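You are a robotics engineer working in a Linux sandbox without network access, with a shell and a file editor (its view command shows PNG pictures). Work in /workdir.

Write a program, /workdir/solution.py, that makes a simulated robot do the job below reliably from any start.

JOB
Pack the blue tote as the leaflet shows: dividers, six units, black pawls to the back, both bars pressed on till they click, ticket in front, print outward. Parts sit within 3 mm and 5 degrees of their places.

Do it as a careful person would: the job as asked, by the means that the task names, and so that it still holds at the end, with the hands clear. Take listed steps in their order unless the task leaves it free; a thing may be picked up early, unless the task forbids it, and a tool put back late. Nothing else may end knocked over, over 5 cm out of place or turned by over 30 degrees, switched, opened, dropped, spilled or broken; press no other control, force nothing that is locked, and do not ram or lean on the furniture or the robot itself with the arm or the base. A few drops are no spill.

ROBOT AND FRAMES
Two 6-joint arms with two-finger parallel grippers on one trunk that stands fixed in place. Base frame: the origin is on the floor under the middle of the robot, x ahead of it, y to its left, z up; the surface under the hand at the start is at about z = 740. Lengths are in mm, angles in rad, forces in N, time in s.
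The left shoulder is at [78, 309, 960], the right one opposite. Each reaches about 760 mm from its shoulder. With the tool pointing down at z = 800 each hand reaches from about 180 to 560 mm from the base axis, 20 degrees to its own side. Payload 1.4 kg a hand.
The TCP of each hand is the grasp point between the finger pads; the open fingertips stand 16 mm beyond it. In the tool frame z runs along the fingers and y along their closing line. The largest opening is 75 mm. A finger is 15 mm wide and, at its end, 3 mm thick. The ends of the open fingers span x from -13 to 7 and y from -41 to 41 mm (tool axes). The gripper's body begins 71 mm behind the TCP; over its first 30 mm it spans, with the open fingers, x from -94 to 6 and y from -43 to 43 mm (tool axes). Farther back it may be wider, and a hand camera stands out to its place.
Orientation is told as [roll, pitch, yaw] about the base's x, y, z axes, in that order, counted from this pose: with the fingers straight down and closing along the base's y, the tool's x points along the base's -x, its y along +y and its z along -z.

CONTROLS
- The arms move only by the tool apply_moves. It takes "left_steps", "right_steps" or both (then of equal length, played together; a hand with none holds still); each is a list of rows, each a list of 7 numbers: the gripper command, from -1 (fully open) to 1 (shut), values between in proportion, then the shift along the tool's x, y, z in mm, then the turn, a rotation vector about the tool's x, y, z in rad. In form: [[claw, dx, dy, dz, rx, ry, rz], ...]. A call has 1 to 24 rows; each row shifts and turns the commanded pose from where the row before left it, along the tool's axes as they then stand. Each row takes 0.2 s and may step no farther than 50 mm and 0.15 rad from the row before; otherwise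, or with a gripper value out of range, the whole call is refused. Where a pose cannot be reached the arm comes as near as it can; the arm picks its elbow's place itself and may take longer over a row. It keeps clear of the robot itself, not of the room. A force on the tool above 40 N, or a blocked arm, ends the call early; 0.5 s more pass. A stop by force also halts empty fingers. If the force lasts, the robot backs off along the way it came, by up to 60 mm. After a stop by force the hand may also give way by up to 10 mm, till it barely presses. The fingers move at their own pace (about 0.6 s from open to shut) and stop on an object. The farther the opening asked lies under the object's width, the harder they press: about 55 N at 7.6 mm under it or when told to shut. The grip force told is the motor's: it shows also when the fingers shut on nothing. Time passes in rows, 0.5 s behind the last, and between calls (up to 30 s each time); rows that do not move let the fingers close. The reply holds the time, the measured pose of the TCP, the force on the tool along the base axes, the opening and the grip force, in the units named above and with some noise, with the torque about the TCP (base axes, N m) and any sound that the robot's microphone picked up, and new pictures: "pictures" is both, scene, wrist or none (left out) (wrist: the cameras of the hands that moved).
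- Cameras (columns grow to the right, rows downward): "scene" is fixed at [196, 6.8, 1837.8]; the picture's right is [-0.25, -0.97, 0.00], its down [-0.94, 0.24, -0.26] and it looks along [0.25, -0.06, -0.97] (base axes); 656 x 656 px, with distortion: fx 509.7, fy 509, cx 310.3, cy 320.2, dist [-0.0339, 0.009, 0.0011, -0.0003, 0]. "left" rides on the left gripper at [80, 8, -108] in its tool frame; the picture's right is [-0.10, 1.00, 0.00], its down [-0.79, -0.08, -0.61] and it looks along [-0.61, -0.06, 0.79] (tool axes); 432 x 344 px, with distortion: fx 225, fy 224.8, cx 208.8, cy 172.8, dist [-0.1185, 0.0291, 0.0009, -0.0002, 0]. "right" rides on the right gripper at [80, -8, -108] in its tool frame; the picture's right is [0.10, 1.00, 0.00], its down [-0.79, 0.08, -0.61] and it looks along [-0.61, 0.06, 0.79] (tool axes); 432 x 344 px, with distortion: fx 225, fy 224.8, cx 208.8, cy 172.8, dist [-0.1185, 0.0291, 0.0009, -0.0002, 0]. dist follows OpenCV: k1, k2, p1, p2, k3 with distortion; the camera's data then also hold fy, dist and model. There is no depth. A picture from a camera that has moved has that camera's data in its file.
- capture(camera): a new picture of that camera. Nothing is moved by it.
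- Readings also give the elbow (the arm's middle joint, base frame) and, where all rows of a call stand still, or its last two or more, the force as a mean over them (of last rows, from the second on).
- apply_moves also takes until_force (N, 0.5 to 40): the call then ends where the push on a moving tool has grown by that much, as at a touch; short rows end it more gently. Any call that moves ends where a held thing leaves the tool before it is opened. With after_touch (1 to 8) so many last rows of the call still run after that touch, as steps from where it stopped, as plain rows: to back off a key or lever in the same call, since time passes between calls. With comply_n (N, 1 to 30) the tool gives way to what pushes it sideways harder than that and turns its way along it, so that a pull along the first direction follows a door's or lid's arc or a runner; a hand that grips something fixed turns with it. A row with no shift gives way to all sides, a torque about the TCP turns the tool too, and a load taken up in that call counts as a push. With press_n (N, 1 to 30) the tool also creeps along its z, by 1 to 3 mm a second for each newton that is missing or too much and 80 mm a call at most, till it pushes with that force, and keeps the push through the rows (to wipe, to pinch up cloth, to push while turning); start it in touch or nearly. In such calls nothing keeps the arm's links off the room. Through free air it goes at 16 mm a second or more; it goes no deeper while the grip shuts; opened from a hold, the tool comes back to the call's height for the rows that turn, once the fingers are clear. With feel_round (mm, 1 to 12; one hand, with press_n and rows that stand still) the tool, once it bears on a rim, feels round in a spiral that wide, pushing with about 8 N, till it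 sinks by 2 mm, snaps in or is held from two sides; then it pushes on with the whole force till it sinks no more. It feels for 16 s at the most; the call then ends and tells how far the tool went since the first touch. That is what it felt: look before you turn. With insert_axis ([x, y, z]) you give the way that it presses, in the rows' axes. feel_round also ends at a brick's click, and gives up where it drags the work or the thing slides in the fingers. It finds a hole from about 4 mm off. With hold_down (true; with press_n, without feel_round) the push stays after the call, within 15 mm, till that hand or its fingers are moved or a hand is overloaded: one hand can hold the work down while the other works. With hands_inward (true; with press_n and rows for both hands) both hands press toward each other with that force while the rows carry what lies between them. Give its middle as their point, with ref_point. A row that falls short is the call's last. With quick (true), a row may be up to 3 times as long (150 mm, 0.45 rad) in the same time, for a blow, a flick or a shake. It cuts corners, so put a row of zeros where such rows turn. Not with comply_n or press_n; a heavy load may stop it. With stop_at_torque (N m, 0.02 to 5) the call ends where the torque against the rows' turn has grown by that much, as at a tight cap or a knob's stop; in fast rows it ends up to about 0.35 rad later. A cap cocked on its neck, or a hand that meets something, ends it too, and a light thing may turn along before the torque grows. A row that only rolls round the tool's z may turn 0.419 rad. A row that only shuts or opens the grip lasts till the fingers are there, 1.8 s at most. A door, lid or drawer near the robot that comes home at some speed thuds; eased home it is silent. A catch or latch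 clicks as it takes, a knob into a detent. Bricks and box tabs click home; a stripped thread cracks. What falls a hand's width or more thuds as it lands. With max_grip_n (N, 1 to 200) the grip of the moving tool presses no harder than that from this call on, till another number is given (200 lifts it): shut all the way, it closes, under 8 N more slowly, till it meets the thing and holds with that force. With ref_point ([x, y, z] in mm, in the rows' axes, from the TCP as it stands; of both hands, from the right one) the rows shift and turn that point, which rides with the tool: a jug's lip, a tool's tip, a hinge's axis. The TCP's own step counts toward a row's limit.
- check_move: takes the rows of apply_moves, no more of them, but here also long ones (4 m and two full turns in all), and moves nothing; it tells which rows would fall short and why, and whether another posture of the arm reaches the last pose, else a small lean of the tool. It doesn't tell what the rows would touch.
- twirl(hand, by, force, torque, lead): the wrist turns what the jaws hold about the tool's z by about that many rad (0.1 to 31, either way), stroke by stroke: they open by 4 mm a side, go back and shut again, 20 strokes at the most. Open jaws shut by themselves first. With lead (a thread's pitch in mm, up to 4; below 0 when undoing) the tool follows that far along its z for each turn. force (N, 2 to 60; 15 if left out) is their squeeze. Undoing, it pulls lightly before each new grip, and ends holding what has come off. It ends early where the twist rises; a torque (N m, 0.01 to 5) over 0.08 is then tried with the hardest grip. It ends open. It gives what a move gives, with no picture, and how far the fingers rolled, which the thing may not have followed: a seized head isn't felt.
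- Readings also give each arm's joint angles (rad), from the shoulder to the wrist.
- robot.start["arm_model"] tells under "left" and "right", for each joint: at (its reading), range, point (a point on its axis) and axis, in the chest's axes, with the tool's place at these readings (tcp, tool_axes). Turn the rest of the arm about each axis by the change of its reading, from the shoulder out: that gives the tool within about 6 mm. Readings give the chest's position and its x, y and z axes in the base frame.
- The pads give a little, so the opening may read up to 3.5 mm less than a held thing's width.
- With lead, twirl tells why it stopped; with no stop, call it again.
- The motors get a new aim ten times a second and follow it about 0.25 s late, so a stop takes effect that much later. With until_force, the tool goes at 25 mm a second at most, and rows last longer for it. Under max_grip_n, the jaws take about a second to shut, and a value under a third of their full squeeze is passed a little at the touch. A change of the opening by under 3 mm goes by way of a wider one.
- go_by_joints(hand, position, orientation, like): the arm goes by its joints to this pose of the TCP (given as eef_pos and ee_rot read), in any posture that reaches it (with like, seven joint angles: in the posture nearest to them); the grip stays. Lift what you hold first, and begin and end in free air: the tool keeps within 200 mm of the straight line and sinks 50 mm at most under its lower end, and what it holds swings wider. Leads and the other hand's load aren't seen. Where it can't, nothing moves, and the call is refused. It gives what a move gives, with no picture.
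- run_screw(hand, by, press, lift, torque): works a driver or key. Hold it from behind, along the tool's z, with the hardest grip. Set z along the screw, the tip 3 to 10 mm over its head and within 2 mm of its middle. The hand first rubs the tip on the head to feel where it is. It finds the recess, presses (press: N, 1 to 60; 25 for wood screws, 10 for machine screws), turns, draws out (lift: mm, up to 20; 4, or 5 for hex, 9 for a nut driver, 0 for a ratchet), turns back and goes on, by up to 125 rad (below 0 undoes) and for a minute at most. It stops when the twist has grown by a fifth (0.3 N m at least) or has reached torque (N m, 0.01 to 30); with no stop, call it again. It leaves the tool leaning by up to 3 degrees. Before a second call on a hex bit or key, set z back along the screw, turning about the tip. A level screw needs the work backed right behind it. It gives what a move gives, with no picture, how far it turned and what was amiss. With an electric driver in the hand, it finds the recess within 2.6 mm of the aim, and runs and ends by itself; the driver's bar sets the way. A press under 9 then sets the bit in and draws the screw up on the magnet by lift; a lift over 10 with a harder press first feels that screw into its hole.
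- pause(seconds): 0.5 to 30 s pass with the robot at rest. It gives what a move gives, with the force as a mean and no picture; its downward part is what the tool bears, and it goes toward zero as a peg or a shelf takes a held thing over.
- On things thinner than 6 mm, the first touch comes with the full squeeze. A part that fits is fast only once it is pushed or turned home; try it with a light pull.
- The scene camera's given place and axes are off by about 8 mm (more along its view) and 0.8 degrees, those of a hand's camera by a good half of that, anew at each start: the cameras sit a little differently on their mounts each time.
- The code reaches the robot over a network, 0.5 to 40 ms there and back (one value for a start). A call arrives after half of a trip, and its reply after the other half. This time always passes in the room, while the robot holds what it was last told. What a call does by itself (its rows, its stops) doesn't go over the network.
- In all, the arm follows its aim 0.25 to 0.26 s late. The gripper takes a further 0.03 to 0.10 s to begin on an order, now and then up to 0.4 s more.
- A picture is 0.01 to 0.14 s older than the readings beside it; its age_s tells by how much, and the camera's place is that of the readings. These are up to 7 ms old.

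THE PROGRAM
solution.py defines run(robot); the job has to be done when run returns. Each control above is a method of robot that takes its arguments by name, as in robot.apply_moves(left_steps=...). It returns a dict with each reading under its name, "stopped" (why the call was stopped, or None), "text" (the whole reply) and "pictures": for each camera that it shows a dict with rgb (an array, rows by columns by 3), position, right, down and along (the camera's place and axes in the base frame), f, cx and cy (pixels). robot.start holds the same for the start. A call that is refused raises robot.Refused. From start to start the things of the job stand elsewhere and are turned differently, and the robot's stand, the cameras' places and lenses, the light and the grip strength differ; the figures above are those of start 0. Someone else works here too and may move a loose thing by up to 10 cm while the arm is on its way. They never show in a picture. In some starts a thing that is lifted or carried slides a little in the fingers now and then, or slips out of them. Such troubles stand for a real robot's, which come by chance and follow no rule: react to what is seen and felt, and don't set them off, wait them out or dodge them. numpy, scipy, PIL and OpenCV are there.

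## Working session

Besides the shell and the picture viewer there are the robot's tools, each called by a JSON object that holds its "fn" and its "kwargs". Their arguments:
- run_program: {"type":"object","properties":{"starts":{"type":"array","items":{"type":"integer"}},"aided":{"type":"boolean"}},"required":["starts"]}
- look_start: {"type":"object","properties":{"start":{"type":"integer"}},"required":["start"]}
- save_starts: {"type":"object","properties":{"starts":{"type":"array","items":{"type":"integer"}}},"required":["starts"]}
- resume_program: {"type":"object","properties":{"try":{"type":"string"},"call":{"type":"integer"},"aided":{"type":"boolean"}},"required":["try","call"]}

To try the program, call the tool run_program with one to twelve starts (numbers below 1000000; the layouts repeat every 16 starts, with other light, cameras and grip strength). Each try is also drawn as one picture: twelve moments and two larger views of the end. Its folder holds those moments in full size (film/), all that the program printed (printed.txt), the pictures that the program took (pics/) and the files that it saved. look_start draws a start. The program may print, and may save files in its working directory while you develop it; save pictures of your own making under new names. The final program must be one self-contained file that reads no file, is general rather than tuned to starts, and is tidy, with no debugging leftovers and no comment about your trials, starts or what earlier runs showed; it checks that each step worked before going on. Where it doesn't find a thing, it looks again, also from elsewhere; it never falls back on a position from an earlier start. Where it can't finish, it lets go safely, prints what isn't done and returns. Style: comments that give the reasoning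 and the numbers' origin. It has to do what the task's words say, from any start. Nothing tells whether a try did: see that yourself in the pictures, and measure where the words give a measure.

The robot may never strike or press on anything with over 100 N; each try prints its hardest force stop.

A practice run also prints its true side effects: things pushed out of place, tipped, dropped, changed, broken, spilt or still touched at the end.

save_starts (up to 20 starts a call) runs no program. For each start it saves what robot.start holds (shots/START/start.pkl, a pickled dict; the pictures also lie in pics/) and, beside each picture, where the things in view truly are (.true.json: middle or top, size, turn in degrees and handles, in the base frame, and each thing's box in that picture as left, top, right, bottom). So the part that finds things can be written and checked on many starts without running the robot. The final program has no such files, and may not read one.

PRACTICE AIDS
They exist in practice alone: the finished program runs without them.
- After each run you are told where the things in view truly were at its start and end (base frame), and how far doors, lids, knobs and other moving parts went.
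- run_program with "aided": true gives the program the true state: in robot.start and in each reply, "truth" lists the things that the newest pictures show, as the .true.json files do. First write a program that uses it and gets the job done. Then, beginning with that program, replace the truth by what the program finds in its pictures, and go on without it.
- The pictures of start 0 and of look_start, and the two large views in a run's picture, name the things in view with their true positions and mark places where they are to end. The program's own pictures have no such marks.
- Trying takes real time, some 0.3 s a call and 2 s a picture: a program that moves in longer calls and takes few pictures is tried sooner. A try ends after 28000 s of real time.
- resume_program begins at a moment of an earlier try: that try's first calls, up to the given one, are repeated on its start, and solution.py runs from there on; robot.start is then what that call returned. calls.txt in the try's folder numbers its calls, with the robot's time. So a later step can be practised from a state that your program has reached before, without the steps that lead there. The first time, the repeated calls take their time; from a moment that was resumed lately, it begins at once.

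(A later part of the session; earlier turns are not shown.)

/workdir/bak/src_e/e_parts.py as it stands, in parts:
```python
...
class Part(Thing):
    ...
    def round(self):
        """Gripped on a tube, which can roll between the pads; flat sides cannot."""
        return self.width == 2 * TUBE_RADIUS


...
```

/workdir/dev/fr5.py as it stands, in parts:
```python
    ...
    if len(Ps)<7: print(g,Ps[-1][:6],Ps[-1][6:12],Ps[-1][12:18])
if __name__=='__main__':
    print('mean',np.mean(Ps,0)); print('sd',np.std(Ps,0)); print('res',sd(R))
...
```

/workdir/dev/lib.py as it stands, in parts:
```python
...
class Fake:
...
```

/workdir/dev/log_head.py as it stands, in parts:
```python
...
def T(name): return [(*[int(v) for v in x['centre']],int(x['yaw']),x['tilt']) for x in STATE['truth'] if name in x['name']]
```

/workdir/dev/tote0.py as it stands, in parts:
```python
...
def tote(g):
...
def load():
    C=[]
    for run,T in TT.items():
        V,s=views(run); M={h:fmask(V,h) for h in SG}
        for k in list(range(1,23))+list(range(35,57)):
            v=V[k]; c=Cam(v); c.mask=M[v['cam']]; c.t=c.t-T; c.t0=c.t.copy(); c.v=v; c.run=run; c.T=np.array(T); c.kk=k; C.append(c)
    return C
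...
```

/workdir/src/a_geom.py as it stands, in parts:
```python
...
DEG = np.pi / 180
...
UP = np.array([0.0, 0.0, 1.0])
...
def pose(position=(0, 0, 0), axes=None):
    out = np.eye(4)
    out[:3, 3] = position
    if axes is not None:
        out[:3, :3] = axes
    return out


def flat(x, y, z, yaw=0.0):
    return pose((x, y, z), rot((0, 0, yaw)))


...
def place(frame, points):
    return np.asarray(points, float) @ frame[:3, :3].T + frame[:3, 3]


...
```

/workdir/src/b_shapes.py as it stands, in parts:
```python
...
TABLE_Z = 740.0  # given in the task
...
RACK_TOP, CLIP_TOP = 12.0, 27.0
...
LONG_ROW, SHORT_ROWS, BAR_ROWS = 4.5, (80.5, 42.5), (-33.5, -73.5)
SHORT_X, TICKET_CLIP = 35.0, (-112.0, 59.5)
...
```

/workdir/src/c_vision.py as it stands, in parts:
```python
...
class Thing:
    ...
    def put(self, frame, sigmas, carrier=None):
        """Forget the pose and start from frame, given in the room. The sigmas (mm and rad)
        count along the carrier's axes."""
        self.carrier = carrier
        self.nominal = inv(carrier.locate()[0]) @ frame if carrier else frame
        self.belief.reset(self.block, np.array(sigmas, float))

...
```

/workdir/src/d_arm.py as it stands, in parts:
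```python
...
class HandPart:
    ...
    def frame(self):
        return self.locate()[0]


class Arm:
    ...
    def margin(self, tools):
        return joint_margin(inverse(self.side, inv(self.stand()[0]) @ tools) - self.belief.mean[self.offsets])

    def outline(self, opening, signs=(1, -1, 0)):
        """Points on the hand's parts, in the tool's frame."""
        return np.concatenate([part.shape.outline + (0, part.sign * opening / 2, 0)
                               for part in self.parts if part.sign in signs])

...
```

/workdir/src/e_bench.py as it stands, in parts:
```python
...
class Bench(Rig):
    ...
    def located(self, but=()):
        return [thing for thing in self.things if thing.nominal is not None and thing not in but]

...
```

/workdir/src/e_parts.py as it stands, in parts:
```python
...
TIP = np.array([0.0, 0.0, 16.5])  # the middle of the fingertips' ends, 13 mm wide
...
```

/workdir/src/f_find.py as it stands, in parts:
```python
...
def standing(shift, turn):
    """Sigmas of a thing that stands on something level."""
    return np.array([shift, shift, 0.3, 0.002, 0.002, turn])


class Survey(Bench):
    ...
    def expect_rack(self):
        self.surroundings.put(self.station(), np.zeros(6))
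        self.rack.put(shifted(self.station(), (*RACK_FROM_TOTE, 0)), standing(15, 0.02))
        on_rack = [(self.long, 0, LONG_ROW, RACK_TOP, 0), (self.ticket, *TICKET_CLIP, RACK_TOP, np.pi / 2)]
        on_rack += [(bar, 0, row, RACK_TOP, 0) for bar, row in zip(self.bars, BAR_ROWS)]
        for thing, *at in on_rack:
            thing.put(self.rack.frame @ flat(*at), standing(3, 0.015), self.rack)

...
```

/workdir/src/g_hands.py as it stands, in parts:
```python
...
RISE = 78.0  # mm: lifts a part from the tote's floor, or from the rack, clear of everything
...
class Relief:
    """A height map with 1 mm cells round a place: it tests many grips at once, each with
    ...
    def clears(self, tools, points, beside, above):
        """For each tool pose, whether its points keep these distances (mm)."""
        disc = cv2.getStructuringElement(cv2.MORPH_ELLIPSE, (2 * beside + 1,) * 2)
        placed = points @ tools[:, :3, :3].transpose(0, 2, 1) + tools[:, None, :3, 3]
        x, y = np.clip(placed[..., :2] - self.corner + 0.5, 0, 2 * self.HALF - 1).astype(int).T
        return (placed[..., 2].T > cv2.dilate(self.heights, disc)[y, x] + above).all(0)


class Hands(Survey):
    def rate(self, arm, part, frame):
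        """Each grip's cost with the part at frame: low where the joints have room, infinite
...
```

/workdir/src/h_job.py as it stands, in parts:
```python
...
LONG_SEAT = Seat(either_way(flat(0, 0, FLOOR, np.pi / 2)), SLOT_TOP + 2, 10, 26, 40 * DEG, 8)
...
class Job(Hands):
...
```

```bash
cd /workdir; for f in $(grep -l "PICK right long divider.*38.6" runs/02*/log.txt runs/03*/log.txt); do echo $f; grep -A40 "PICK right long divider" $f | grep -E "land 0|width|load|TROUBLE" | head -5 | cut -c1-150; done 2>/dev/null | head -80; python - <<'E'
import pickle
L=pickle.load(open('/workdir/runs/037_start122/log.pkl','rb'))
for i in (53,54): print(L[i][2]['right_gripper_width'],L[i][2]['right_finger_force'],L[i][2]['text'][-400:] if i==54 else '')
E
```

```text
runs/029_start42/log.txt
[51 127s]   land 0 err [-0.7 -0.3 -1.6] F [ 0.6 -0.5 -0.5] 
[53 131s]   width 1.9
[60 150s]   load True [ 3.6 -2.  85.6] r[-0.1 -0.5 89.8] inhand [-0.8 -0.  -1.1  0.  -0.3  0. ]
[63 153s]   load True [ 2.8  0.6 69.1] r[-0.6 -0.5 89.6] inhand [-1.2 -0.1 -0.5  0.  -0.2  0. ]
[81 181s]   load True [0.8 0.7 5. ] r[ 0. -0. 90.] inhand [-1.3 -0.1 -1.   0.  -0.1  0. ]
runs/032_start58/log.txt
[51 122s]   land 0 err [-1.4  0.2 -0.8] F [-0.4 -0.8  0.4] 
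[53 126s]   width 1.8
[60 143s]   load True [ 2.9 -0.6 87.1] r[ 0.2 -0.5 90.2] inhand [-2.  -0.1 -0.5 -0.2 -0.4 -0.2]
[63 146s]   load True [ 1.4 -0.8 65.2] r[-0.9  0.  89.8] inhand [-2.4 -0.1 -0.  -0.2 -0.2 -0.2]
[74 160s]   load True [ 3.3  0.8 74.2] r[-0.6 -1.3 90. ] inhand [-2.6 -0.1 -0.7 -0.2 -0.4 -0.3]
runs/033_start74/log.txt
[51 125s]   land 0 err [-0.3 -0.8 -0. ] F [-0.8 -0.4 -0.2] 
[53 129s]   width 1.5
[56 143s] TROUBLE the right arm did not get there: stopped in row 24 (right hand): the held thing left the tool; the commanded pose is now the measure
[79 186s] TROUBLE the long divider was not found
[99 229s] TROUBLE the long divider was not found
runs/034_start74/log.txt
[51 131s]   land 0 err [ 0.4 -0.5 -0.3] F [-0.2  0.2 -0.3] 
[53 134s]   width 1.8
[60 149s]   load True [-3.3 -3.5 77.9] r[ 0.8  1.4 90.1] inhand [-1.2 -0.1 -1.  -0.1 -0.2 -0.1]
[63 152s]   load True [ 4.8  0.2 69.7] r[-0.8 -1.2 89.7] inhand [-1.1 -0.1 -1.4 -0.1 -0.2 -0.1]
[76 172s]   load True [1.  0.2 4.9] r[-0.2  0.1 90. ] inhand [-0.8 -0.1 -1.6 -0.1  0.1 -0.1]
runs/034_start90/log.txt
[51 124s]   land 0 err [-0.   0.1 -0.8] F [ 0.5 -0.7 -0.2] 
[53 128s]   width 2.2
[60 142s]   load True [-1.4 -1.7 81.4] r[ 0.4  0.6 90.1] inhand [-1.6 -0.  -0.2 -0.1 -0.2 -0.1]
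[63 145s]   load True [ 2.7 -0.4 69.3] r[-0.4 -0.7 89.6] inhand [-2.5 -0.1 -0.5 -0.  -0.4 -0.1]
[77 167s]   load True [0.8 0.5 5.2] r[-0.1 -0.2 90. ] inhand [-2.4 -0.1 -0.9 -0.  -0.2 -0.1]
runs/035_start106/log.txt
[51 127s]   land 0 err [-0.8  0.7  0.1] F [ 0.  -0.1  0.2] 
[53 131s]   width 2.1
[60 146s]   load True [ 1.5 -1.1 93.7] r[-0.1 -0.9 90.2] inhand [-1.9 -0.1 -1.1 -0.1 -0.4 -0.1]
[63 149s]   load True [ 3.3 -0.  69. ] r[-0.7 -1.  90. ] inhand [-2.5 -0.1 -1.1 -0.1 -0.3 -0.1]
[81 176s]   load True [1.  1.2 4.7] r[-0.2 -0.5 90.1] inhand [-2.9 -0.1 -0.5 -0.1 -0.2 -0.1]
runs/035_start87/log.txt
[53 130s]   land 0 err [ 1.1 -0.6  0.2] F [-0.7  0.7 -1.3] 
[55 134s]   width 2.1
[62 147s]   load True [-0.5 -0.9 86.3] r[-0.1  0.6 89.9] inhand [-1.6  0.  -0.1  0.  -0.  -0. ]
[65 150s]   load True [ 1.1  0.2 67.2] r[-0.1 -0.6 89.9] inhand [-2.3 -0.  -0.3  0.  -0.3  0. ]
[76 164s]   load True [-1.9  0.  64.5] r[ 0.3 -0.2 90.2] inhand [-2.4 -0.1 -0.3  0.  -0.4  0.1]
runs/036_start90/log.txt
[52 119s]   land 0 err [0.2 1.1 0.3] F [ 0.   0.1 -0.7] 
[54 123s]   width 2.1
[61 137s]   load True [ 0.4 -2.8 87.4] r[ 0.2  0.1 90. ] inhand [-0.8 -0.1 -1.4 -0.1  0.  -0.1]
[64 140s]   load True [ 0.5 -0.5 66.7] r[ 0.1 -0.4 89.8] inhand [-1.9 -0.1 -1.7 -0.1 -0.3 -0.1]
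[73 152s]   load True [ 2.3  1.5 57.5] r[-0.4 -0.4 90.1] inhand [-1.9 -0.1 -1.6 -0.  -0.1 -0.1]
runs/037_start122/log.txt
[52 127s]   land 0 err [-0.2 -0.1  0.4] F [-0.5  0.8 -1.1] 
[54 130s] TROUBLE the right arm did not get there: stopped in row 9 (right hand): the held thing left the tool; the commanded pose is now the measured
[67 154s] TROUBLE no grip takes the long divider to its place
[67 154s] TROUBLE no grip takes the long divider to its place
[67 154s] TROUBLE no grip takes the long divider to its place
2.0 59.8 
0.1 45.9 
right_finger_force: 45.9
right_joint angles: [0.297, 0.215, 0.0, 2.171, -0.005, 1.791, 0.216]
right_elbow: [134.5, -276.5, 1215.6]
right joints allow a turn about the tool's z of: [1.745, -2.269]
chest position: [-0.0, -0.0, 959.9]
chest axes: [[1.0, 0.0, 0.0], [0.0, 1.0, 0.0], [0.0, 0.0, 1.0]]
stopped in row 9 (right hand): the held thing left the tool; the commanded pose is now the measured one
```

```bash
cd /workdir; sed -n 140,300p src/b_shapes.py; cat dev/x5.py; cat dev/lib.py | head -40
```

```text
    return shape


TABLE_Z = 740.0  # given in the task

# The tote, measured on close-up pictures. Its frame lies in the middle of its
# underside, x toward the back (the leaflet), y to the left.
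TOTE_X, TOTE_Y, TOTE_RIM = 106.0, 134.4, 64.0
WALL, FLOOR = 2.5, 4.0
SLOT_Y, SLOT_TOP, POCKET_TOP = 44.5, 58.0, 55.0
SOCKET_X, SOCKET_Y = 114.0, 89.0


def tote_shape():
    """The rim is rounded and the sockets' bores are chamfered, so their edges show a little low."""
    shape, rim = Shape(), TOTE_RIM - 0.5
    shape.box((-TOTE_X, TOTE_X), (-TOTE_Y, TOTE_Y), (0, FLOOR), "blue")
    in_x, in_y = TOTE_X - WALL, TOTE_Y - WALL
    for s in (1, -1):
        shape.box((s * in_x, s * TOTE_X), (-TOTE_Y, TOTE_Y), (0, rim), "blue")
        shape.box((-TOTE_X, TOTE_X), (s * in_y, s * TOTE_Y), (0, rim), "blue")
        shape.line((s * TOTE_X, -128, rim), (s * TOTE_X, 128, rim), 1.5, 8)
        shape.line((s * in_x, -126, rim), (s * in_x, 126, rim), 0.5, 8)
        shape.line((-98, s * in_y, rim), (98, s * in_y, rim), 0.5, 8)
        shape.box((-70, 70), (s * TOTE_Y, s * 144.6), (59, rim), "blue")  # the handle
        shape.line((-66, s * 144.6, rim), (66, s * 144.6, rim), 0.7, 8)
        shape.box((-112, -TOTE_X), (s * 32, s * 41), (10, POCKET_TOP), "blue")  # the pocket's side
        shape.box((-5, 5), (s * 126.5, s * in_y), (FLOOR, SLOT_TOP), "blue")  # ribs
        for t in (1, -1):
            shape.box((s * 98, s * in_x), (t * 39.5, t * 49.5), (FLOOR, SLOT_TOP), "blue")
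            shape.line((t * 74, s * TOTE_Y, rim), (t * 102, s * TOTE_Y, rim), 0.7, 7)
            shape.line((t * 70, s * 137, rim), (t * 70, s * 143, rim), 0.4, 3)
            shape.line((s * 105.7, t * 134.1, 10), (s * 105.7, t * 134.1, 58), 0.3, 8)
            shape.cylinder(s * SOCKET_X, t * SOCKET_Y, 8.2, (48, rim), "blue")
            shape.circle(s * SOCKET_X, t * SOCKET_Y, rim, 8.2)
            shape.circle(s * SOCKET_X, t * SOCKET_Y, rim - 0.5, 4.1, 0.7, 12)
    shape.box((-112, -TOTE_X), (-41, 41), (10, 19), "blue")
    return shape


# A unit's frame lies under its tube, x toward the side of the pawl.
UNIT_LEGS, UNIT_BODY, UNIT_TOP, UNIT_RADIUS, TUBE_RADIUS = 15.8, 28.5, 54.0, 32.3, 12.6
PAWL = (28.3, -18.8)


def unit_shape():
    shape, radius = Shape(), UNIT_RADIUS
    angles = np.linspace(-np.pi / 2, np.pi / 2, 13)
    arc = radius * np.c_[np.cos(angles), np.sin(angles)]
    front = np.array([(-38.2, radius), (-43.7, 18), (-45.2, 0), (-44.7, -20), (-49.3, -radius)])
    shape.prism(np.r_[arc, front[:4], [(-44.7, -radius)]], (UNIT_LEGS, UNIT_BODY), "white")
    shape.prism([front[3], front[4], (-40, -radius)], (UNIT_LEGS, UNIT_BODY), "white")
    front = np.c_[[np.interp(np.arange(13) / 3, range(5), column) for column in front.T]].T
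    for z, weight in ((UNIT_BODY, 1.0), (UNIT_LEGS, 0.5)):
        for outline in (arc[:7], arc[6:], front):
            shape.curve(np.c_[outline, np.full(len(outline), z)], weight)
        for s in (1, -1):
            shape.line((-34, s * radius, z), (-2, s * radius, z), weight, 4)
    for (x, y), top, outer, inner in (((0, 0), UNIT_TOP + 0.5, TUBE_RADIUS, 10.65), (PAWL, 35.9, 13.5, 11.7)):
        shape.cylinder(x, y, outer, (UNIT_BODY, top), "white")
        shape.cylinder(x, y, inner, (top - 1, top + 0.05), "grey")  # the dark hollow
        shape.circle(x, y, top, outer, 0.5)
        shape.circle(x, y, top, inner)
    shape.cylinder(*PAWL, 8.5, (35, 36.0), "black")
    return shape


# The frames of dividers and ticket lie in the middle of their lower edges, x along them.
LONG, SHORT, DIVIDER_HEIGHT, DIVIDER_THICKNESS = 262.0, 205.0, 50.0, 3.0
TICKET_SIZE, TICKET_THICKNESS = 74.0, 2.0


def divider_shape(length):
    """The long divider has two notches from above, a short one has one from below."""
    shape, end, half, top = Shape(), length / 2, DIVIDER_THICKNESS / 2, DIVIDER_HEIGHT
    notches = [-SLOT_Y, SLOT_Y] if length == LONG else [0.0]
    mouth = top if length == LONG else 0.0
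    ends = np.reshape([-end, *(x + d for x in notches for d in (-2, 2)), end], (-1, 2))
    shape.box((-end, end), (-half, half), (top / 2, top - mouth), "grey")
    for xs in ends:
        shape.box(xs, (-half, half), (top / 2, mouth), "grey")
    for y in (half, -half):
        for low, high in ends:
            shape.line((low + 5, y, top), (high - 5, y, top))
            shape.line((low + 5, y, 0), (high - 5, y, 0), 0.3, 9)
        for s in (1, -1):
            shape.line((s * end, y, 14), (s * end, y, top - 2), 1.0, 4)
            for x in notches:
                shape.line((x + 2 * s, y, top / 2), (x + 2 * s, y, abs(mouth - 7)), 0.4, 4)
    return shape


def ticket_shape():
    """The print, with its green band on top, is on the side of +y."""
    shape, end, half, band = Shape(), TICKET_SIZE / 2, TICKET_THICKNESS / 2, 56.0
    shape.box((-end, end), (-half, half), (0, TICKET_SIZE), "white")
    shape.box((-end, end), (half, half + 0.05), (band, TICKET_SIZE - 0.3), "green")
    shape.line((-34, half, band), (34, half, band), 1.0, 5)
    for y in (half, -half):
        shape.line((-34, y, TICKET_SIZE), (34, y, TICKET_SIZE), 1.0, 5)
        shape.line((-34, y, 0), (34, y, 0), 0.5, 5)
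        for s in (1, -1):
            shape.line((s * end, y, 2), (s * end, y, band - 2), 1.0, 5)
            shape.line((s * end, y, band + 2), (s * end, y, TICKET_SIZE - 2), 0.5, 4)
    return shape


# A bar's frame lies in the middle of its underside, x along it.
BAR_END, BAR_WIDTH, BAR_HEIGHT, PIN_LENGTH = 124.0, 18.0, 12.0, 10.0


def bar_shape():
    shape, half, corner = Shape(), BAR_WIDTH / 2, 5.0
    angles = np.linspace(0, np.pi / 2, 4)
    quarter = np.c_[BAR_END - corner + corner * np.cos(angles), half - corner + corner * np.sin(angles)]
    nose = np.r_[quarter[::-1], quarter * [1, -1]]
    shape.prism(np.r_[nose, -nose], (0, BAR_HEIGHT), "yellow")
    for s in (1, -1):
        shape.cylinder(s * SOCKET_X, 0, 4.0, (-PIN_LENGTH, 0), "yellow")
        for z, weight in ((BAR_HEIGHT, 1.0), (0.0, 0.3)):
            shape.curve(np.c_[s * nose, np.full(len(nose), z)], weight)
            for t in (1, -1):
                shape.line((t * 3, s * half, z), (t * 116, s * half, z), 0.7 * weight, 7)
    return shape


# The rack's frame lies on the table under the middle of its plate, with the tote's axes.
RACK_TOP, CLIP_TOP = 12.0, 27.0
RACK_FROM_TOTE = (-12.0, -272.5)
LONG_ROW, SHORT_ROWS, BAR_ROWS = 4.5, (80.5, 42.5), (-33.5, -73.5)
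SHORT_X, TICKET_CLIP = 35.0, (-112.0, 59.5)


def rack_shape():
    shape, x, y = Shape(), 146.0, 98.0
    shape.box((-x, x), (-y, y), (2.5, RACK_TOP), "plate")
    for s in (1, -1):
        for z, weight in ((RACK_TOP, 1.0), (2.5, 0.4)):
            shape.line((s * x, -90, z), (s * x, 90, z), weight, 8)
            shape.line((-138, s * y, z), (138, s * y, z), weight, 10)
    for row, middle in itertools.product((LONG_ROW, *SHORT_ROWS), (-25, 96)):
        for s in (1, -1):
            shape.box((middle - 8, middle + 8), (row + s * 1.8, row + s * 4), (RACK_TOP, CLIP_TOP), "plate")
    for s in (1, -1):
        shape.box(TICKET_CLIP[0] + s * np.array([1.3, 4]), TICKET_CLIP[1] + np.array([-22.5, 22.5]),
                  (RACK_TOP, CLIP_TOP), "plate")
    return shape


def surroundings_shape():
    """Only to keep clear of, in the tote's frame: the leaning leaflet with its prop, the
    foot of the wall, and what lies on the benches to each side."""
    shape = Shape()
    for x in range(149, 281, 12):
        shape.box((x, 300), (-285, 175), (0, 2 * (x + 6 - 147)), "other")
    shape.box((335, 400), (-900, 900), (0, 60), "other")
    for ys in ((420, 900), (-900, -435)):
        shape.box((-330, 300), ys, (0, 60), "other")
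    return shape
# fault injection: wrong belief about the tote, and parts let go in mid air
def go(robot):
    j=Job(robot); rng=np.random.default_rng(int(_os.getcwd().split('start')[-1])); N={'arrive':0,'pick':0}
    mode=0 if int(_os.getcwd().split('start')[-1])%3==0 else 2
    arrive=j.arrive
    def bad_arrive(arm,goal,height,cameras):
        N['arrive']+=1
        if mode==0 and N['arrive'] in (2,6,11,14):
            a=rng.uniform(0,2*np.pi); d=rng.uniform(40,80)
            P('INJECT tote',d,a); j.tote.put(j.tote.frame@flat(d*np.cos(a),d*np.sin(a),0,rng.uniform(-.15,.15)),standing(.7,.003))
        return arrive(arm,goal,height+(25 if mode==0 and N['arrive'] in (2,6,11,14) else 0),cameras)
    j.arrive=bad_arrive
    pick=j.pick; done=set()
    def bad_pick(arm,part,index):
        pick(arm,part,index)
        if mode==1 and part.name=='unit' and len(done)<4 and part not in done:
            done.add(part); P('INJECT drop')
            if len(done)>2: j.travel(arm,j.target(arm,j.leg_ends[0],80))
            arm.set_opening(40)
    j.pick=bad_pick
    try: j.pack(); P('DONE')
    except Trouble as e: P('GAVE UP',e); print('GAVE UP',e,[s[0] for s in j.steps][:1])
    j.let_go()
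run=logged(go)
import os,glob
os.environ.setdefault('OMP_NUM_THREADS','1'); os.environ.setdefault('OPENBLAS_NUM_THREADS','1')
import pickle,time
for _f in sorted(glob.glob('/workdir/src/[a-z]_*.py')): exec(compile(open(_f).read(),_f,'exec'))
np.set_printoptions(precision=2,suppress=True,linewidth=170)
from data import views,sheet,grid
def overlay(view,sc=2,flip=True):
    e=view.fit.edges; im=cv2.resize(view.image.astype(np.uint8),None,fx=sc,fy=sc,interpolation=cv2.INTER_CUBIC)
    for p,g,m,n in zip(e.pixels,getattr(view.fit,'good',[]),getattr(view.fit,'miss',[]),e.normal):
        cv2.circle(im,tuple(int(round(x)) for x in (p+.5)*sc-.5),1,(0,255,0) if g else (255,0,0),-1)
    return im[::-1,::-1] if flip and im.shape[0]!=im.shape[1] else im
def shots(run):
    L=pickle.load(open(f'/workdir/runs/{run}/log.pkl','rb')); out=[]; note=None; last=L[0][2]
    for n,k,r in L:
        if n=='note': note=k
        elif n=='capture':
            p=dict(r['pictures'][k['camera']]); p.update(note); p['last']=last; out.append(p)
        else: last=r
    return out,L[0][2]
class Fake:
    def __init__(s,start): s.start=start
def up(p): return p['rgb'][::-1,::-1]
def replay(run):
    """job with robot=None-like; yields (camera, view) while feeding the replies"""
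    L=pickle.load(open(glob.glob(f'/workdir/runs/{run}*')[0]+'/log.pkl','rb'))
    return L
def feed(j,L):
    for n,k,r in L[1:]:
        if n=='note': continue
        if n=='capture':
            c=k['camera']; p=r['pictures'][c]
            yield c,(j.arms[c].view(p) if c!='scene' else View(p,lambda p=p:j.belief.frame(np.eye(4),None,camera_pose(p),j.scene_error)))
        else:
            for a in j.arms.values(): a.read(r)
```

```bash
cd /workdir/dev; cat > g4.py <<'E'
from lib import *
TOTES=[(552,-85),(452,15),(452,-35),(552,-35),(502,15),(452,65),(502,-35),(552,15),(502,65),(552,65),(402,115)]
L=pickle.load(open('/workdir/runs/037_start122/log.pkl','rb'))
def setup(t):
    j=Job(Fake(L[0][2])); j.tote.put(flat(*t,TABLE_Z),standing(1,.01)); j.expect_rack()
    for s,y in zip(j.shorts,SHORT_ROWS): s.put(j.rack.frame@flat(SHORT_X,y,RACK_TOP),standing(1,.01),j.rack)
    return j
if __name__=='__main__':
  for t in [(552,65),(552,15),(502,65)]:
    j=setup(t); part=j.long; out=[]
    for arm in j.arms.values():
        here=j.rate(arm,part,part.frame)
        for goal in LONG_SEAT.places:
            c=here+j.rate(arm,part,j.tote.frame@goal)
            for k in np.nonzero(np.isfinite(c))[0]:
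                g=part.grips[k]; tip=place(g,TIP); lean=np.arcsin(-g[2,0])
                out.append((round(c[k],2),arm.name,round(tip[0]),round(50-tip[2]+6.5*abs(np.sin(lean))),round(lean/DEG),round(float(arm.margin(j.tote.frame@goal@g)),2),round(float(arm.margin(part.frame@g)),2)))
    print(t)
    for d in sorted({o[3] for o in out}): print('  ',sorted(o for o in out if o[3]==d)[:4])
E
python g4.py | sed 's/np.float64//g'
```

```text
(552, 65)
(552, 15)
   [((3.56), 'right', -40, 11, 40, 0.35, 0.86), ((3.72), 'right', -50, 11, 40, 0.38, 0.82), ((3.76), 'right', -30, 11, 40, 0.32, 0.91), ((4.03), 'right', -60, 11, 40, 0.41, 0.77)]
   [((3.15), 'right', -30, 16, 40, 0.32, 0.9), ((3.17), 'right', -40, 16, 40, 0.36, 0.86), ((3.4), 'right', -50, 16, 40, 0.39, 0.81), ((3.75), 'right', -60, 16, 40, 0.42, 0.77)]
   [((2.84), 'right', -20, 22, 40, 0.29, 0.95), ((3.44), 'right', -60, 22, 35, 0.33, 0.86), ((3.71), 'right', -70, 22, 35, 0.37, 0.82)]
(502, 65)
   [((2.39), 'right', -10, 11, 35, 0.42, 0.93), ((2.41), 'right', -20, 11, 35, 0.47, 0.88), ((2.5), 'right', 0, 11, 40, 0.5, 0.87), ((2.53), 'right', -10, 11, 40, 0.55, 0.82)]
   [((2.02), 'right', -10, 16, 35, 0.42, 0.92), ((2.08), 'right', -20, 16, 35, 0.48, 0.88), ((2.14), 'right', 0, 16, 35, 0.37, 0.97), ((2.15), 'right', 0, 16, 40, 0.51, 0.86)]
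   [((1.6), 'right', -10, 22, 35, 0.43, 0.91), ((1.65), 'right', 0, 22, 35, 0.38, 0.96), ((1.69), 'right', -20, 22, 35, 0.48, 0.87), ((1.75), 'right', -30, 22, 30, 0.4, 0.93)]
```

```bash
cd /workdir/dev; cat > g5.py <<'E'
from g4 import *
def why(j,arm,part,frame):
    tools=frame@part.grips
    m1,m2=arm.margin(tools),arm.margin(pose(RISE*UP)@tools)
    others=[(t.shape,t.frame) for t in j.located([part])]
    rel=Relief(frame[:3,3],others+[(part.shape,frame)])
    f=rel.clears(tools,arm.outline(part.opening,(1,-1)),3,2); p=rel.clears(tools,arm.outline(0,(0,)),8,8)
    return np.where(m1<.02,'r',np.where(m2<.02,'u',np.where(~f,'f',np.where(~p,'p','.'))))
j=setup((552,65)); part=j.long
for arm in (j.right,j.left):
  for name,frame in (('rack',part.frame),('A',j.tote.frame@LONG_SEAT.places[0]),('B',j.tote.frame@LONG_SEAT.places[1])):
    w=why(j,arm,part,frame); T={}
    for g,c in zip(part.grips,w):
        tip=place(g,TIP); lean=np.arcsin(-g[2,0]); yaw=int(g[1,1]<0)
        T[(yaw,round(50-tip[2]+6.5*abs(np.sin(lean))),round(lean/DEG),round(tip[0]))]=c
    for yaw in (0,1):
      rows=[]
      for lean in range(20,61,5):
        rows.append(f'{lean:3d} '+'  '.join(''.join(T.get((yaw,d,lean,x),' ') for x in range(-110,111,10)) for d in (22,16,11)))
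      if any('.' in r for r in rows): print(arm.name,name,yaw); print('\n'.join(rows))
E
python g5.py
```

```text
right rack 0
 20  ff...............uurrr  fff...............uurrr  .ff..............uuurrr
 25  ff.................uur   ff.................uur  fff.................uur
 30  fff...................   fff..................u   ff...................u
 35  fff...................   fff...................   fff...................
 40  ffff..................   ffff..................   fff...................
 45  fffff......ppppppppppp   ffff.......ppppppppppp   ffff..................
 50   fffff.....ppppppppppp   .ffff......ppppppppppp   .fff.......ppppppppppp
 55   fffff.....ppppppppppp   .fffff.....ppppppppppp   .ffff......ppppppppppp
 60   ffffffpp..ppppppppppp    ffffff....ppppppppppp   .fffff.....ppppppppppp
right A 0
 20  rrrrrrrrrrrrrrrrrrrrrr  rrrrrrrrrrrrrrrrrrrrrrr  rrrrrrrrrrrrrrrrrrrrrrr
 25  rrrrrrrrrrrrrrrrrrrrrr   rrrrrrrrrrrrrrrrrrrrrr  rrrrrrrrrrrrrrrrrrrrrrr
 30  uurrrrrrrrrrrrrrrrrrrr   uurrrrrrrrrrrrrrrrrrrr   uurrrrrrrrrrrrrrrrrrrr
 35  uuuuurrrrrrrrrrrrrrrrr   uuuuurrrrrrrrrrrrrrrrr   uuuuurrrrrrrrrrrrrrrrr
 40  fpppuuuurrrrrrrrrrrrrr   ...uuuuurrrrrrrrrrrrrr   ...uuuuurrrrrrrrrrrrrr
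 45  fppppppuuuurrrrrrrrrrr   fppppppuuuurrrrrrrrrrr   .pppppuuuurrrrrrrrrrrr
 50   fpppppppppuurrrrrrrrr   fpppppppppuuurrrrrrrrr   fpppppppppuuurrrrrrrrr
 55   ffpppppppppppuurrrrrr   ffppppppppppppuurrrrrr   fppppppppppppuuurrrrrr
 60   fffpppppppppppppuurrr    ffppppppppppppppurrrr   ffpppppppppppppppurrrr
right B 1
 20 rrrrrrrrrrrrrrrrrrrrrr   rrrrrrrrrrrrrrrrrrrrrrr  rrrrrrrrrrrrrrrrrrrrrrr
 25 rrrrrrrrrrrrrrrrrrrrrr   rrrrrrrrrrrrrrrrrrrrrr   rrrrrrrrrrrrrrrrrrrrrrr
 30 rrrrrrrrrrrrrrrrrrrruu   rrrrrrrrrrrrrrrrrrrruu   rrrrrrrrrrrrrrrrrrrruu 
 35 rrrrrrrrrrrrrrrrruuuuu   rrrrrrrrrrrrrrrrruuuuu   rrrrrrrrrrrrrrrrruuuuu 
 40 rrrrrrrrrrrrrruuuupppf   rrrrrrrrrrrrrruuuuu...   rrrrrrrrrrrrrruuuuu... 
 45 rrrrrrrrrrruuuuppppppf   rrrrrrrrrrruuuuppppppf   rrrrrrrrrrrruuuuppppp. 
 50 rrrrrrrrruupppppppppf    rrrrrrrrruuupppppppppf   rrrrrrrrruuupppppppppf 
 55 rrrrrruupppppppppppff    rrrrrruuppppppppppppff   rrrrrruuuppppppppppppf 
 60 rrruupppppppppppppfff    rrrruppppppppppppppff    rrrrupppppppppppppppff 
left rack 0
 20  rrrrrrrrrrrrrrrrrrrrrr  rrrrrrrrrrrrrrrrrrrrrrr  rrrrrrrrrrrrrrrrrrrrrrr
 25  rrrrrrrrrrrrrrrrrrrrrr   rrrrrrrrrrrrrrrrrrrrrr  rrrrrrrrrrrrrrrrrrrrrrr
 30  rrrrrrrrrrrrrrrrrrrrrr   rrrrrrrrrrrrrrrrrrrrrr   rrrrrrrrrrrrrrrrrrrrrr
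 35  rrrrrrrrrrrrrrrrrrrrrr   rrrrrrrrrrrrrrrrrrrrrr   rrrrrrrrrrrrrrrrrrrrrr
 40  rrrrrrrrrrrrrrrrrrrrrr   rrrrrrrrrrrrrrrrrrrrrr   rrrrrrrrrrrrrrrrrrrrrr
 45  rrrrrrrrrrrrrrrrrrrrrr   rrrrrrrrrrrrrrrrrrrrrr   rrrrrrrrrrrrrrrrrrrrrr
 50   rrrrrrrrrrrrrrrrrrrrr   rrrrrrrrrrrrrrrrrrrrrr   rrrrrrrrrrrrrrrrrrrrrr
 55   urrrrrrrrrrrrrrrrrrrr   uurrrrrrrrrrrrrrrrrrrr   uurrrrrrrrrrrrrrrrrrrr
 60   ffuurrrrrrrrrrrrrrrrr    fuuurrrrrrrrrrrrrrrrr   .fuurrrrrrrrrrrrrrrrrr
left A 1
 20 rrrrrrrrrrrruuuuuu....   rrrrrrrrrrrruuuuuu.....  rrrrrrrrrrrruuuuuuu....
 25 rrrrrrrrruuuuuu.......   rrrrrrrrruuuuuuu......   rrrrrrrrrruuuuuu.......
 30 rrrrrrruuuuu..........   rrrrrrruuuuu..........   rrrrrrruuuuuu......... 
 35 rrrruuuuu.............   rrrruuuuu.............   rrrruuuuuu............ 
 40 ruuuu..ppppp.........f   ruuuuu................   ruuuuu................ 
 45 uupppppppppp.........f   uupppppppppp.........f   uuu....ppppp.......... 
 50 pppppppppppp........f    pppppppppppp.........f   pppppppppppp.........f 
 55 ppppppppppppp......ff    pppppppppppp........ff   pppppppppppp.........f 
 60 ppppppppppppp.....fff    ppppppppppppp......ff    ppppppppppppp.......ff 
left B 0
 20  ....uuuuuurrrrrrrrrrrr  .....uuuuuurrrrrrrrrrrr  ....uuuuuuurrrrrrrrrrrr
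 25  .......uuuuuurrrrrrrrr   ......uuuuuuurrrrrrrrr  .......uuuuuurrrrrrrrrr
 30  ..........uuuuurrrrrrr   ..........uuuuurrrrrrr   .........uuuuuurrrrrrr
 35  .............uuuuurrrr   .............uuuuurrrr   ............uuuuuurrrr
 40  f.........ppppp..uuuur   ................uuuuur   ................uuuuur
 45  f.........ppppppppppuu   f.........ppppppppppuu   ..........ppppp....uuu
 50   f........pppppppppppp   f.........pppppppppppp   f.........pppppppppppp
 55   ff......ppppppppppppp   ff........pppppppppppp   f.........pppppppppppp
 60   fff.....ppppppppppppp    ff......ppppppppppppp   ff.......ppppppppppppp
```

```bash
cd /workdir; cat > /tmp/i.py <<'E'
import pickle,sys,numpy as np,re
np.set_printoptions(precision=1,suppress=True,linewidth=170)
for run,call,name in [('029_start43',101,'short'),('029_start44',137,'short'),('029_start45',110,'short'),('029_start48',261,'unit'),('029_start50',197,'short'),('032_start61',111,'short'),('035_start89',60,'long'),('037_start121',139,'short'),('037_start125',70,'long'),('037_start125',164,'short'),('037_start127',104,'short'),('037_start129',499,'ticket'),('033_start74',57,'long')]:
    L=[l for l in pickle.load(open(f'runs/{run}/log.pkl','rb')) if l[0]!='note']; out=[]
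    for i in range(call-(22 if call==164 else 11),call+1):
        n,k,r=L[i]
        if n!='apply_moves' or not r.get('truth'): continue
        arm=[a for a in ('left','right') if r[a+'_finger_force']>20]
        if not arm: continue
        p=np.array(r[arm[0]+'_eef_pos']); c=[t for t in r['truth'] if name in t['name']]
        if not c: continue
        t=min(c,key=lambda t:np.linalg.norm(t['centre']-p))
        out.append(f"{i}{'' if arm[0]+'_steps' in k else '-'}:z{p[2]:.0f},d{t['centre'][2]-p[2]:.0f},t{t['tilt']}")
    print(run,name,' '.join(out))
E
python /tmp/i.py
```

```text
029_start43 short 94:z797,d-20,t0 95:z874,d-26,t7 96-:z874,d-26,t7 98:z877,d-29,t6
029_start44 short 129:z802,d-24,t0 130:z878,d-25,t0 131-:z878,d-26,t0 132-:z879,d-26,t0 134:z877,d-32,t4
029_start45 short 100:z803,d-26,t0 101:z875,d-35,t10 102:z995,d-33,t17 103:z995,d-33,t17 104-:z995,d-33,t17 105-:z995,d-33,t17 107:z870,d-30,t10
029_start48 unit 256:z791,d-24,t0 257:z869,d-27,t5 258:z875,d-29,t5 259:z874,d-30,t5
029_start50 short 190:z796,d-19,t0 191:z874,d-20,t0 192-:z874,d-20,t0 194:z870,d-25,t3
032_start61 short 101:z798,d-21,t0 102:z868,d-25,t3 103:z994,d-24,t10 104:z996,d-24,t10 105-:z997,d-25,t10 106-:z997,d-25,t10 108:z867,d-23,t5
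035_start89 long 52:z802,d-25,t0 53:z875,d-27,t4 54-:z876,d-28,t3 55-:z876,d-28,t3 57:z874,d-26,t3
037_start121 short 132:z802,d-25,t0 133:z879,d-29,t5 134-:z879,d-29,t5 136:z876,d-30,t5
037_start125 long 63:z795,d-18,t0 64:z873,d-18,t0 65-:z873,d-18,t0 67:z872,d-29,t2
037_start125 short 142-:z995,d-28,t19 144:z863,d-27,t15 148:z847,d-24,t12 151:z847,d-23,t11 152:z848,d-24,t11 153:z848,d-24,t11 154:z848,d-24,t11 155:z839,d-25,t12 156:z834,d-24,t11 157:z834,d-24,t11 158:z833,d-24,t12 159:z833,d-24,t12 160:z832,d-24,t12 161:z833,d-24,t12 162:z832,d-24,t12
037_start127 short 97:z805,d-28,t0 98:z880,d-33,t6 99-:z880,d-32,t6 101:z878,d-32,t6
037_start129 ticket 491:z821,d-32,t0 492:z900,d-33,t0 493-:z900,d-32,t0 494-:z900,d-32,t0 496:z891,d-35,t13
033_start74 long 52:z798,d-21,t0 53:z875,d-48,t9 54-:z875,d-48,t9 56:z991,d-968,t114
```

```bash
cd /workdir; awk -F'[][ ]' '$2>=66 && $2<=200' runs/037_start125/log.txt | grep -v "see#" | cut -c1-175
```

```text
[70 184s]   load True [ 0.5 -0.9 79.3] r[-1.   1.5 89.7] inhand [0.9 0.  5.3 0.  1.5 0. ]
[71 186s]   move right by [  0.6   0.9 -10.1] err [-0.8 -0.6 -0.3] r[-0.1 -0.   0.1] F [-2.6 -2.  -0.8] 
[73 186s]   load True [ 2.   1.9 70.5] r[-0.2 -1.2 90.1] inhand [ 1.  -0.   4.9 -0.   1.6  0. ]
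[73 186s]   aim True in 0: 0.5 -> [ 0.2  0.5  0.1 -0.2  0.5 -0.1  0.2  0.1 -0.1]
[74 189s]   land 1 err [-1.3 -1.8 -5.2 -1.  -1.8 -3.1] F [-0.7 -0.3 -1.7] 
[75 191s]   move right by [ 2.2  2.8 13.7] err [-1.   0.4 -1.5] r[-0.   0.3  0.2] F [ 0.9  0.8 -0.7] 
[77 191s]   load True [ 0.5  2.2 68.1] r[ 0.2 -0.7 90.2] inhand [ 1.2 -0.   4.7 -0.1  1.7  0.1]
[79 194s]   aim True in 2: 1.4 -> [-0.1 -0.3  0.  -0.2 -0.3 -0.   0.  -0.1 -0. ]
[80 196s]   land 1 err [-0.1 -0.1 -0.7  0.2 -0.1 -0.5] F [-3.  -3.2 -0.8] 
[81 198s]   move right by [-0.3 -0.1 -5. ] err [ 0.2 -1.4 -1.4] r[-0.3  0.  -0.1] F [-1.6 -0.5 -1. ] 
[82 200s]   move right by [-0.2  1.4 -0.1] err [ 0.4 -0.6  0.3] r[-0.2 -0.  -0.1] F [ 0.2 -0.9 -0.5] 
[83 202s]   move right by [-0.4  0.6 -5.1] err [0.6 0.9 0.5] r[ 0.2 -0.3  0.1] F [-0.4 -0.6 -0.6] 
[84 203s]   move right by [-0.6 -0.9  0.1] err [ 0.2  0.5 -0.1] r[ 0.1 -0.2  0. ] F [-1.5 -1.4 -0.8] 
[85 205s]   move right by [-0.2 -0.5 -5. ] err [1.  1.4 1.5] r[ 0.3 -0.4  0.1] F [ 0.4  1.8 -0.4] 
[86 206s]   move right by [-1.  -1.4  0.1] err [1.  1.2 0.2] r[ 0.2 -0.3  0.1] F [-1.8 -0.9 -1.1] 
[87 208s]   move right by [-1.  -1.2 -4.9] err [0.5 1.3 1. ] r[ 0.4 -0.2  0.1] F [-0.2 -1.7 -0.6] 
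[88 210s]   move right by [-0.5 -1.3  0.1] err [0.5 1.5 0.6] r[ 0.4 -0.1  0.1] F [0.4 0.7 0.5] 
[89 212s]   move right by [-0.5 -1.5 -4.9] err [1.2 1.9 3.5] r[ 0.5 -0.2  0.1] F [1.  2.  2.3] 
[90 213s]   move right by [-1.2 -1.9  0.1] err [0.9 1.7 0.1] r[ 0.4 -0.1  0.1] F [-1.6 -1.8 -0.5] 
[91 215s]   move right by [-0.9 -1.7 -4.9] err [1.3 2.  4.2] r[ 0.5 -0.2  0.1] F [-0.9 -1.2  0.8] 
[92 216s]   move right by [-1.3 -2.   0.2] err [0.9 1.7 0.1] r[ 0.4 -0.2  0.1] F [-2.4 -1.2 -0.2] 
[93 218s]   move right by [-0.9 -1.7 -7.9] err [1.2 2.1 6.8] r[ 0.5 -0.3  0.1] F [3.  1.5 2.9] 
[93 218s]   lowered False 30.0 [ 1.4  2.5 36.7  1.6  2.5 34.6] F [3.  1.5 2.9]
[95 218s]   load True [ 1.1  3.2 41. ] r[ 0.2 -0.5 90.1] inhand [ 0.7 -0.   4.5 -0.1  1.7  0.1]
[96 222s]   move right by [ 0.   0.  44.9] err [ -7.5  -8.6 -13.7] r[-2.4  2.1 -0.1] F [ 2.5  1.7 -1.9] 
[96 222s] TROUBLE the long divider does not go in
[97 224s]   move right by [ 0.  0. 50.] err [-1.7 -2.7 -2. ] r[-0.7  0.2 -0. ] F [1.4 1.7 0.2] 
[103 231s]   load True [ 4.6  8.8 78.1] r[-0.   1.  90.5] inhand [ 2.1 -0.   6.2 -0.1  1.6  0.1]
[104 234s]   move right by [-4.2 -7.9 -8.7] err [-0.4 -1.3 -0.4] r[-0.4  0.1 -0. ] F [3.9 3.5 0.1] 
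[106 234s]   load True [ 1.7  1.2 69.6] r[ 0.1 -1.1 90. ] inhand [ 0.6 -0.   6.  -0.   1.   0.2]
[108 237s]   aim True in 2: 1.1 -> [-0.4  0.2 -0.1 -0.2  0.2  0.1 -0.1  0.   0. ]
[109 239s]   land 1 err [ 0.3 -0.5 -0.4  0.2 -0.5 -0.8] F [0.8 0.8 0.7] 
[110 241s]   move right by [-0.2  0.5 -5. ] err [-0.1 -0.5 -0.2] r[-0.1  0.1 -0. ] F [-0.9 -0.9 -1.8] 
[111 242s]   move right by [ 0.1  0.5 -5. ] err [-0.2 -0.2  0.3] r[0. 0. 0.] F [ 0.3  0.7 -0.9] 
[112 244s]   move right by [ 0.2  0.2 -5. ] err [-0.3 -0.6 -2.1] r[-0.1  0.1  0. ] F [ 0.4  0.2 -0.3] 
[113 246s]   move right by [ 0.3  0.6 -5. ] err [-0.2 -0.2 -0.8] r[0.1 0.  0. ] F [-1.5 -2.3 -1.1] 
[114 248s]   move right by [ 0.2  0.2 -2.5] err [0.6 0.4 2.3] r[ 0.2 -0.2 -0.1] F [-2.8 -3.  -1.7] 
[114 248s]   lowered True 30.0 [ 0.9  0.5 32.7  0.5  0.5 32.1] F [-2.8 -3.  -1.7]
[115 250s]   move right by [ -0.6  -0.4 -13.9] err [-0.  -0.3  0.6] r[-0.  -0.  -0.1] F [-0.6  0.   0. ] 
[116 252s]   move right by [  0.    0.3 -14. ] err [ 0.1 -0.3  0.3] r[ 0.1 -0.1 -0. ] F [ 0.   0.6 -0.1] 
[117 254s]   move right by [ -0.1   0.3 -10.3] err [0.6 0.7 4.6] r[ 0.3 -0.2 -0.1] F [-0.9 -1.   2.1] 
[117 254s]   lowered True -5 [ 1.   1.   0.3  0.7  1.  -0.8] F [-0.9 -1.   2.1]
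[119 254s]   load True [0.4 0.8 5.3] r[-0.2 -0.1 90.1] inhand [ 0.4 -0.1  4.6 -0.1  1.3  0.1]
[121 258s]   move right by [ 0.  0. 55.] err [-1.1 -1.1  0.3] r[-0.1  0.  -0. ] F [-0.1  0.2 -0.6] 
[124 259s] INSERTED True
[124 259s] TRUTH long divider [395.0, 103.0, 769.0] 89.0 0 [744.0, 794.0] tote ([395.0, 103.0], -91.0) | est [-0.2  0.2  6.4] r[-0.3  0.3 90.2]
[124 259s] PICK left short divider [424.3 -75.9] 0 tip [-20.    0.   30.2] lean 20
[133 280s]   move left by [ -1.2  -3.  -44.2] err [-0.2  0.3  0.2] r[ 0.   0.1 -0. ] F [ 0.2 -0.7  0.5] 
[135 282s]   move left by [  2.1  -1.6 -28.6] err [ 0.3 -0.8  0.3] r[0.1 0.  0. ] F [-2.4  1.6 -0.9] 
[135 282s]   aim True in 0: 0.7 -> [-0.2  0.7 -0.  -0.1 -0.  -0. ]
[136 284s]   land 0 err [-0.4  0.  -1.9] F [-0.6  1.   0. ] 
[138 287s]   move left by [ 0.  0. 78.] err [-1.4  0.7 -8.6] r[0.7 0.6 0. ] F [-2.9  1.7 -2.1] 
[138 287s]   width 2.2
[147 311s]   load True [-3.9 46.6 83.3] r[0.5 2.6 0.2] inhand [-0.1 -0.  -0.3  0.   1.7 -0. ]
[148 314s]   move left by [  4.7  -3.2 -14.5] err [-1.6  0.1 -0.1] r[ 0.2  0.5 -0. ] F [0.1 0.  0.8] 
[150 314s]   load True [ 0.7 42.7 69.6] r[-0.5  0.6 -0. ] inhand [ 1.3  0.  -0.3  0.1  3.3 -0. ]
[154 322s]   aim True in 4: 3.0 -> [ 0.1 -0.1  0.5  0.  -0.1 -0.5 -0.6 -0.8  0. ]
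[155 324s]   land 1 err [ 0.2  0.1 -1.4  0.3  0.   2.6] F [-0.4  0.3  0.3] 
[156 326s]   move left by [-1.2  0.3 -5.5] err [-0.5  0.4  1.7] r[0.3 0.3 0. ] F [ 0.9 -0.4  1.3] 
[157 327s]   move left by [ 0.5 -0.4 -0.1] err [ 0.7 -0.6  0.1] r[-0.  -0.1 -0. ] F [ 0.2  0.9 -0.5] 
[158 329s]   move left by [-0.7  0.6 -5. ] err [ 1.4 -1.   3.8] r[-0.2 -0.3 -0. ] F [0.  0.2 2.4] 
[159 330s]   move left by [-1.4  1.   0.2] err [ 1.2 -0.5 -0.1] r[-0.2 -0.3  0.1] F [-0.8  1.1 -0.7] 
[160 332s]   move left by [-1.2  0.5 -4.8] err [ 1.4 -0.8  4.5] r[-0.2 -0.4  0. ] F [0.  0.7 3.1] 
[161 334s]   move left by [-1.4  0.8  0.2] err [ 1.2 -0.5 -0. ] r[-0.2 -0.4  0.1] F [ 0.1  0.6 -0.1] 
[162 336s]   move left by [-1.2  0.5 -7.8] err [ 1.9 -1.   7. ] r[-0.3 -0.6  0. ] F [-1.5  0.1  3.2] 
[162 336s]   lowered False 30.0 [ 2.2 -1.4 52.6  2.2 -1.5 50.5] F [-1.5  0.1  3.2]
[164 336s]   load True [-6.2 43.3 45.9] r[-0.3 10.6 -0. ] inhand [12.8  0.1  4.9  0.  14.4  0.1]
[165 340s]   move left by [ 0.   0.  57.9] err [-0.3  0.9 -1.2] r[0.  0.3 0.2] F [ 1.6 -0.5  0.1] 
[165 340s] TROUBLE the short divider does not go in
[171 349s]   load True [-3.1 45.  80. ] r[ 0.3  2.2 -0.3] inhand [15.3  0.1  6.7 -0.1 16.   0.1]
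[172 352s]   move left by [  3.7  -2.1 -11.2] err [-1.5  1.  -1.2] r[ 0.2  0.3 -0.1] F [-0.2  0.1 -0.2] 
[174 352s]   load True [ 1.  43.5 68.1] r[-0.6 -1.  -0.1] inhand [15.6  0.2  6.5 -0.1 15.9  0.1]
[175 354s]   aim True in 1: 2.0 -> [-0.1 -0.1 -0.1 -0.1 -0.3  0.1  0.1  0.2  0. ]
[176 357s]   land 1 err [ 0.1  0.1  0.4  0.1  0.3 -0.2] F [-0.4 -0.6  0.1] 
[177 358s]   move left by [ 0.  -0.4 -4.9] err [ 2.8 -1.4  2.4] r[-0.4 -0.6  0.1] F [ 0.2  0.3 -0.1] 
[177 358s]   lowered False 30.0 [ 3.3 -1.7 54.8  3.3 -1.9 52.7] F [ 0.2  0.3 -0.1]
[179 358s]   load True [ 3.9 43.1 57.3] r[-0.3 -0.8  0.1] inhand [15.6  0.2  6.8 -0.1 15.8  0.1]
[180 361s]   move left by [ 0.   0.  29.2] err [-0.8  0.3 -1.1] r[0. 0. 0.] F [-1.6  0.6 -1.8] 
[180 361s] TROUBLE the short divider does not go in
[186 369s]   load True [ 1.3 44.4 85. ] r[ 0.1 -0.1  0. ] inhand [15.1  0.2  6.5 -0.2 15.8  0.1]
[187 372s]   move left by [  2.6  -1.4 -15. ] err [-0.1  0.9 -0.3] r[0.1 0.2 0.2] F [ 0.5 -0.2 -0.6] 
[189 372s]   load True [ 4.2 43.6 69.3] r[-0.6 -1.1  0.3] inhand [15.5  0.2  6.5 -0.2 15.8  0.1]
[191 376s]   aim True in 2: 1.7 -> [-0.4 -0.5 -0.  -0.4 -0.1  0.  -0.   0.  -0.1]
[192 378s]   land 1 err [ 0.4  0.4 -0.1  0.4 -0.1 -0.3] F [-0.2 -0.5 -0.4] 
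[193 380s]   move left by [-0.4 -0.2 -5. ] err [-0.6  0.5 -0.9] r[ 0.1  0.1 -0. ] F [ 0.  -0.1 -1.3] 
[194 382s]   move left by [ 0.6 -0.5 -5.1] err [-0.4  0.5 -0.6] r[0. 0. 0.] F [ 0.   0.7 -1. ] 
[195 383s]   move left by [ 0.4 -0.5 -5. ] err [-0.5  0.2 -0.3] r[-0.  -0.1 -0. ] F [ 0.   0.1 -0.7] 
[196 385s]   move left by [ 0.5 -0.2 -4.9] err [0.3 0.  0.5] r[0.1 0.1 0. ] F [ 1.1  0.4 -0.8] 
[197 387s]   move left by [-0.3 -0.  -4.4] err [ 0.5 -0.2 -0.3] r[0.1 0.  0. ] F [ 0.  -0.5 -1. ] 
[197 387s]   lowered True 30.0 [ 0.4 -0.2 29.7  0.4 -0.2 29.7] F [ 0.  -0.5 -1. ]
[198 389s]   move left by [ -0.5   0.2 -14. ] err [ 0.2  0.2 -0.1] r[-0.  -0.2  0. ] F [-1.   1.5  0.1] 
[199 391s]   move left by [ -0.2  -0.2 -13.9] err [ 0.5  0.1 -0.2] r[0.1 0.1 0.1] F [-0.2 -0.1 -0.4] 
[200 393s]   move left by [-0.5 -0.1 -6.6] err [ 1.6 -1.1  5.4] r[-0.1 -0.4 -0. ] F [-2.5  1.4  6.7] 
[200 393s]   lowered True -5 [ 1.9 -1.3  1.2  2.  -1.2 -0.1] F [-2.5  1.4  6.7]
```

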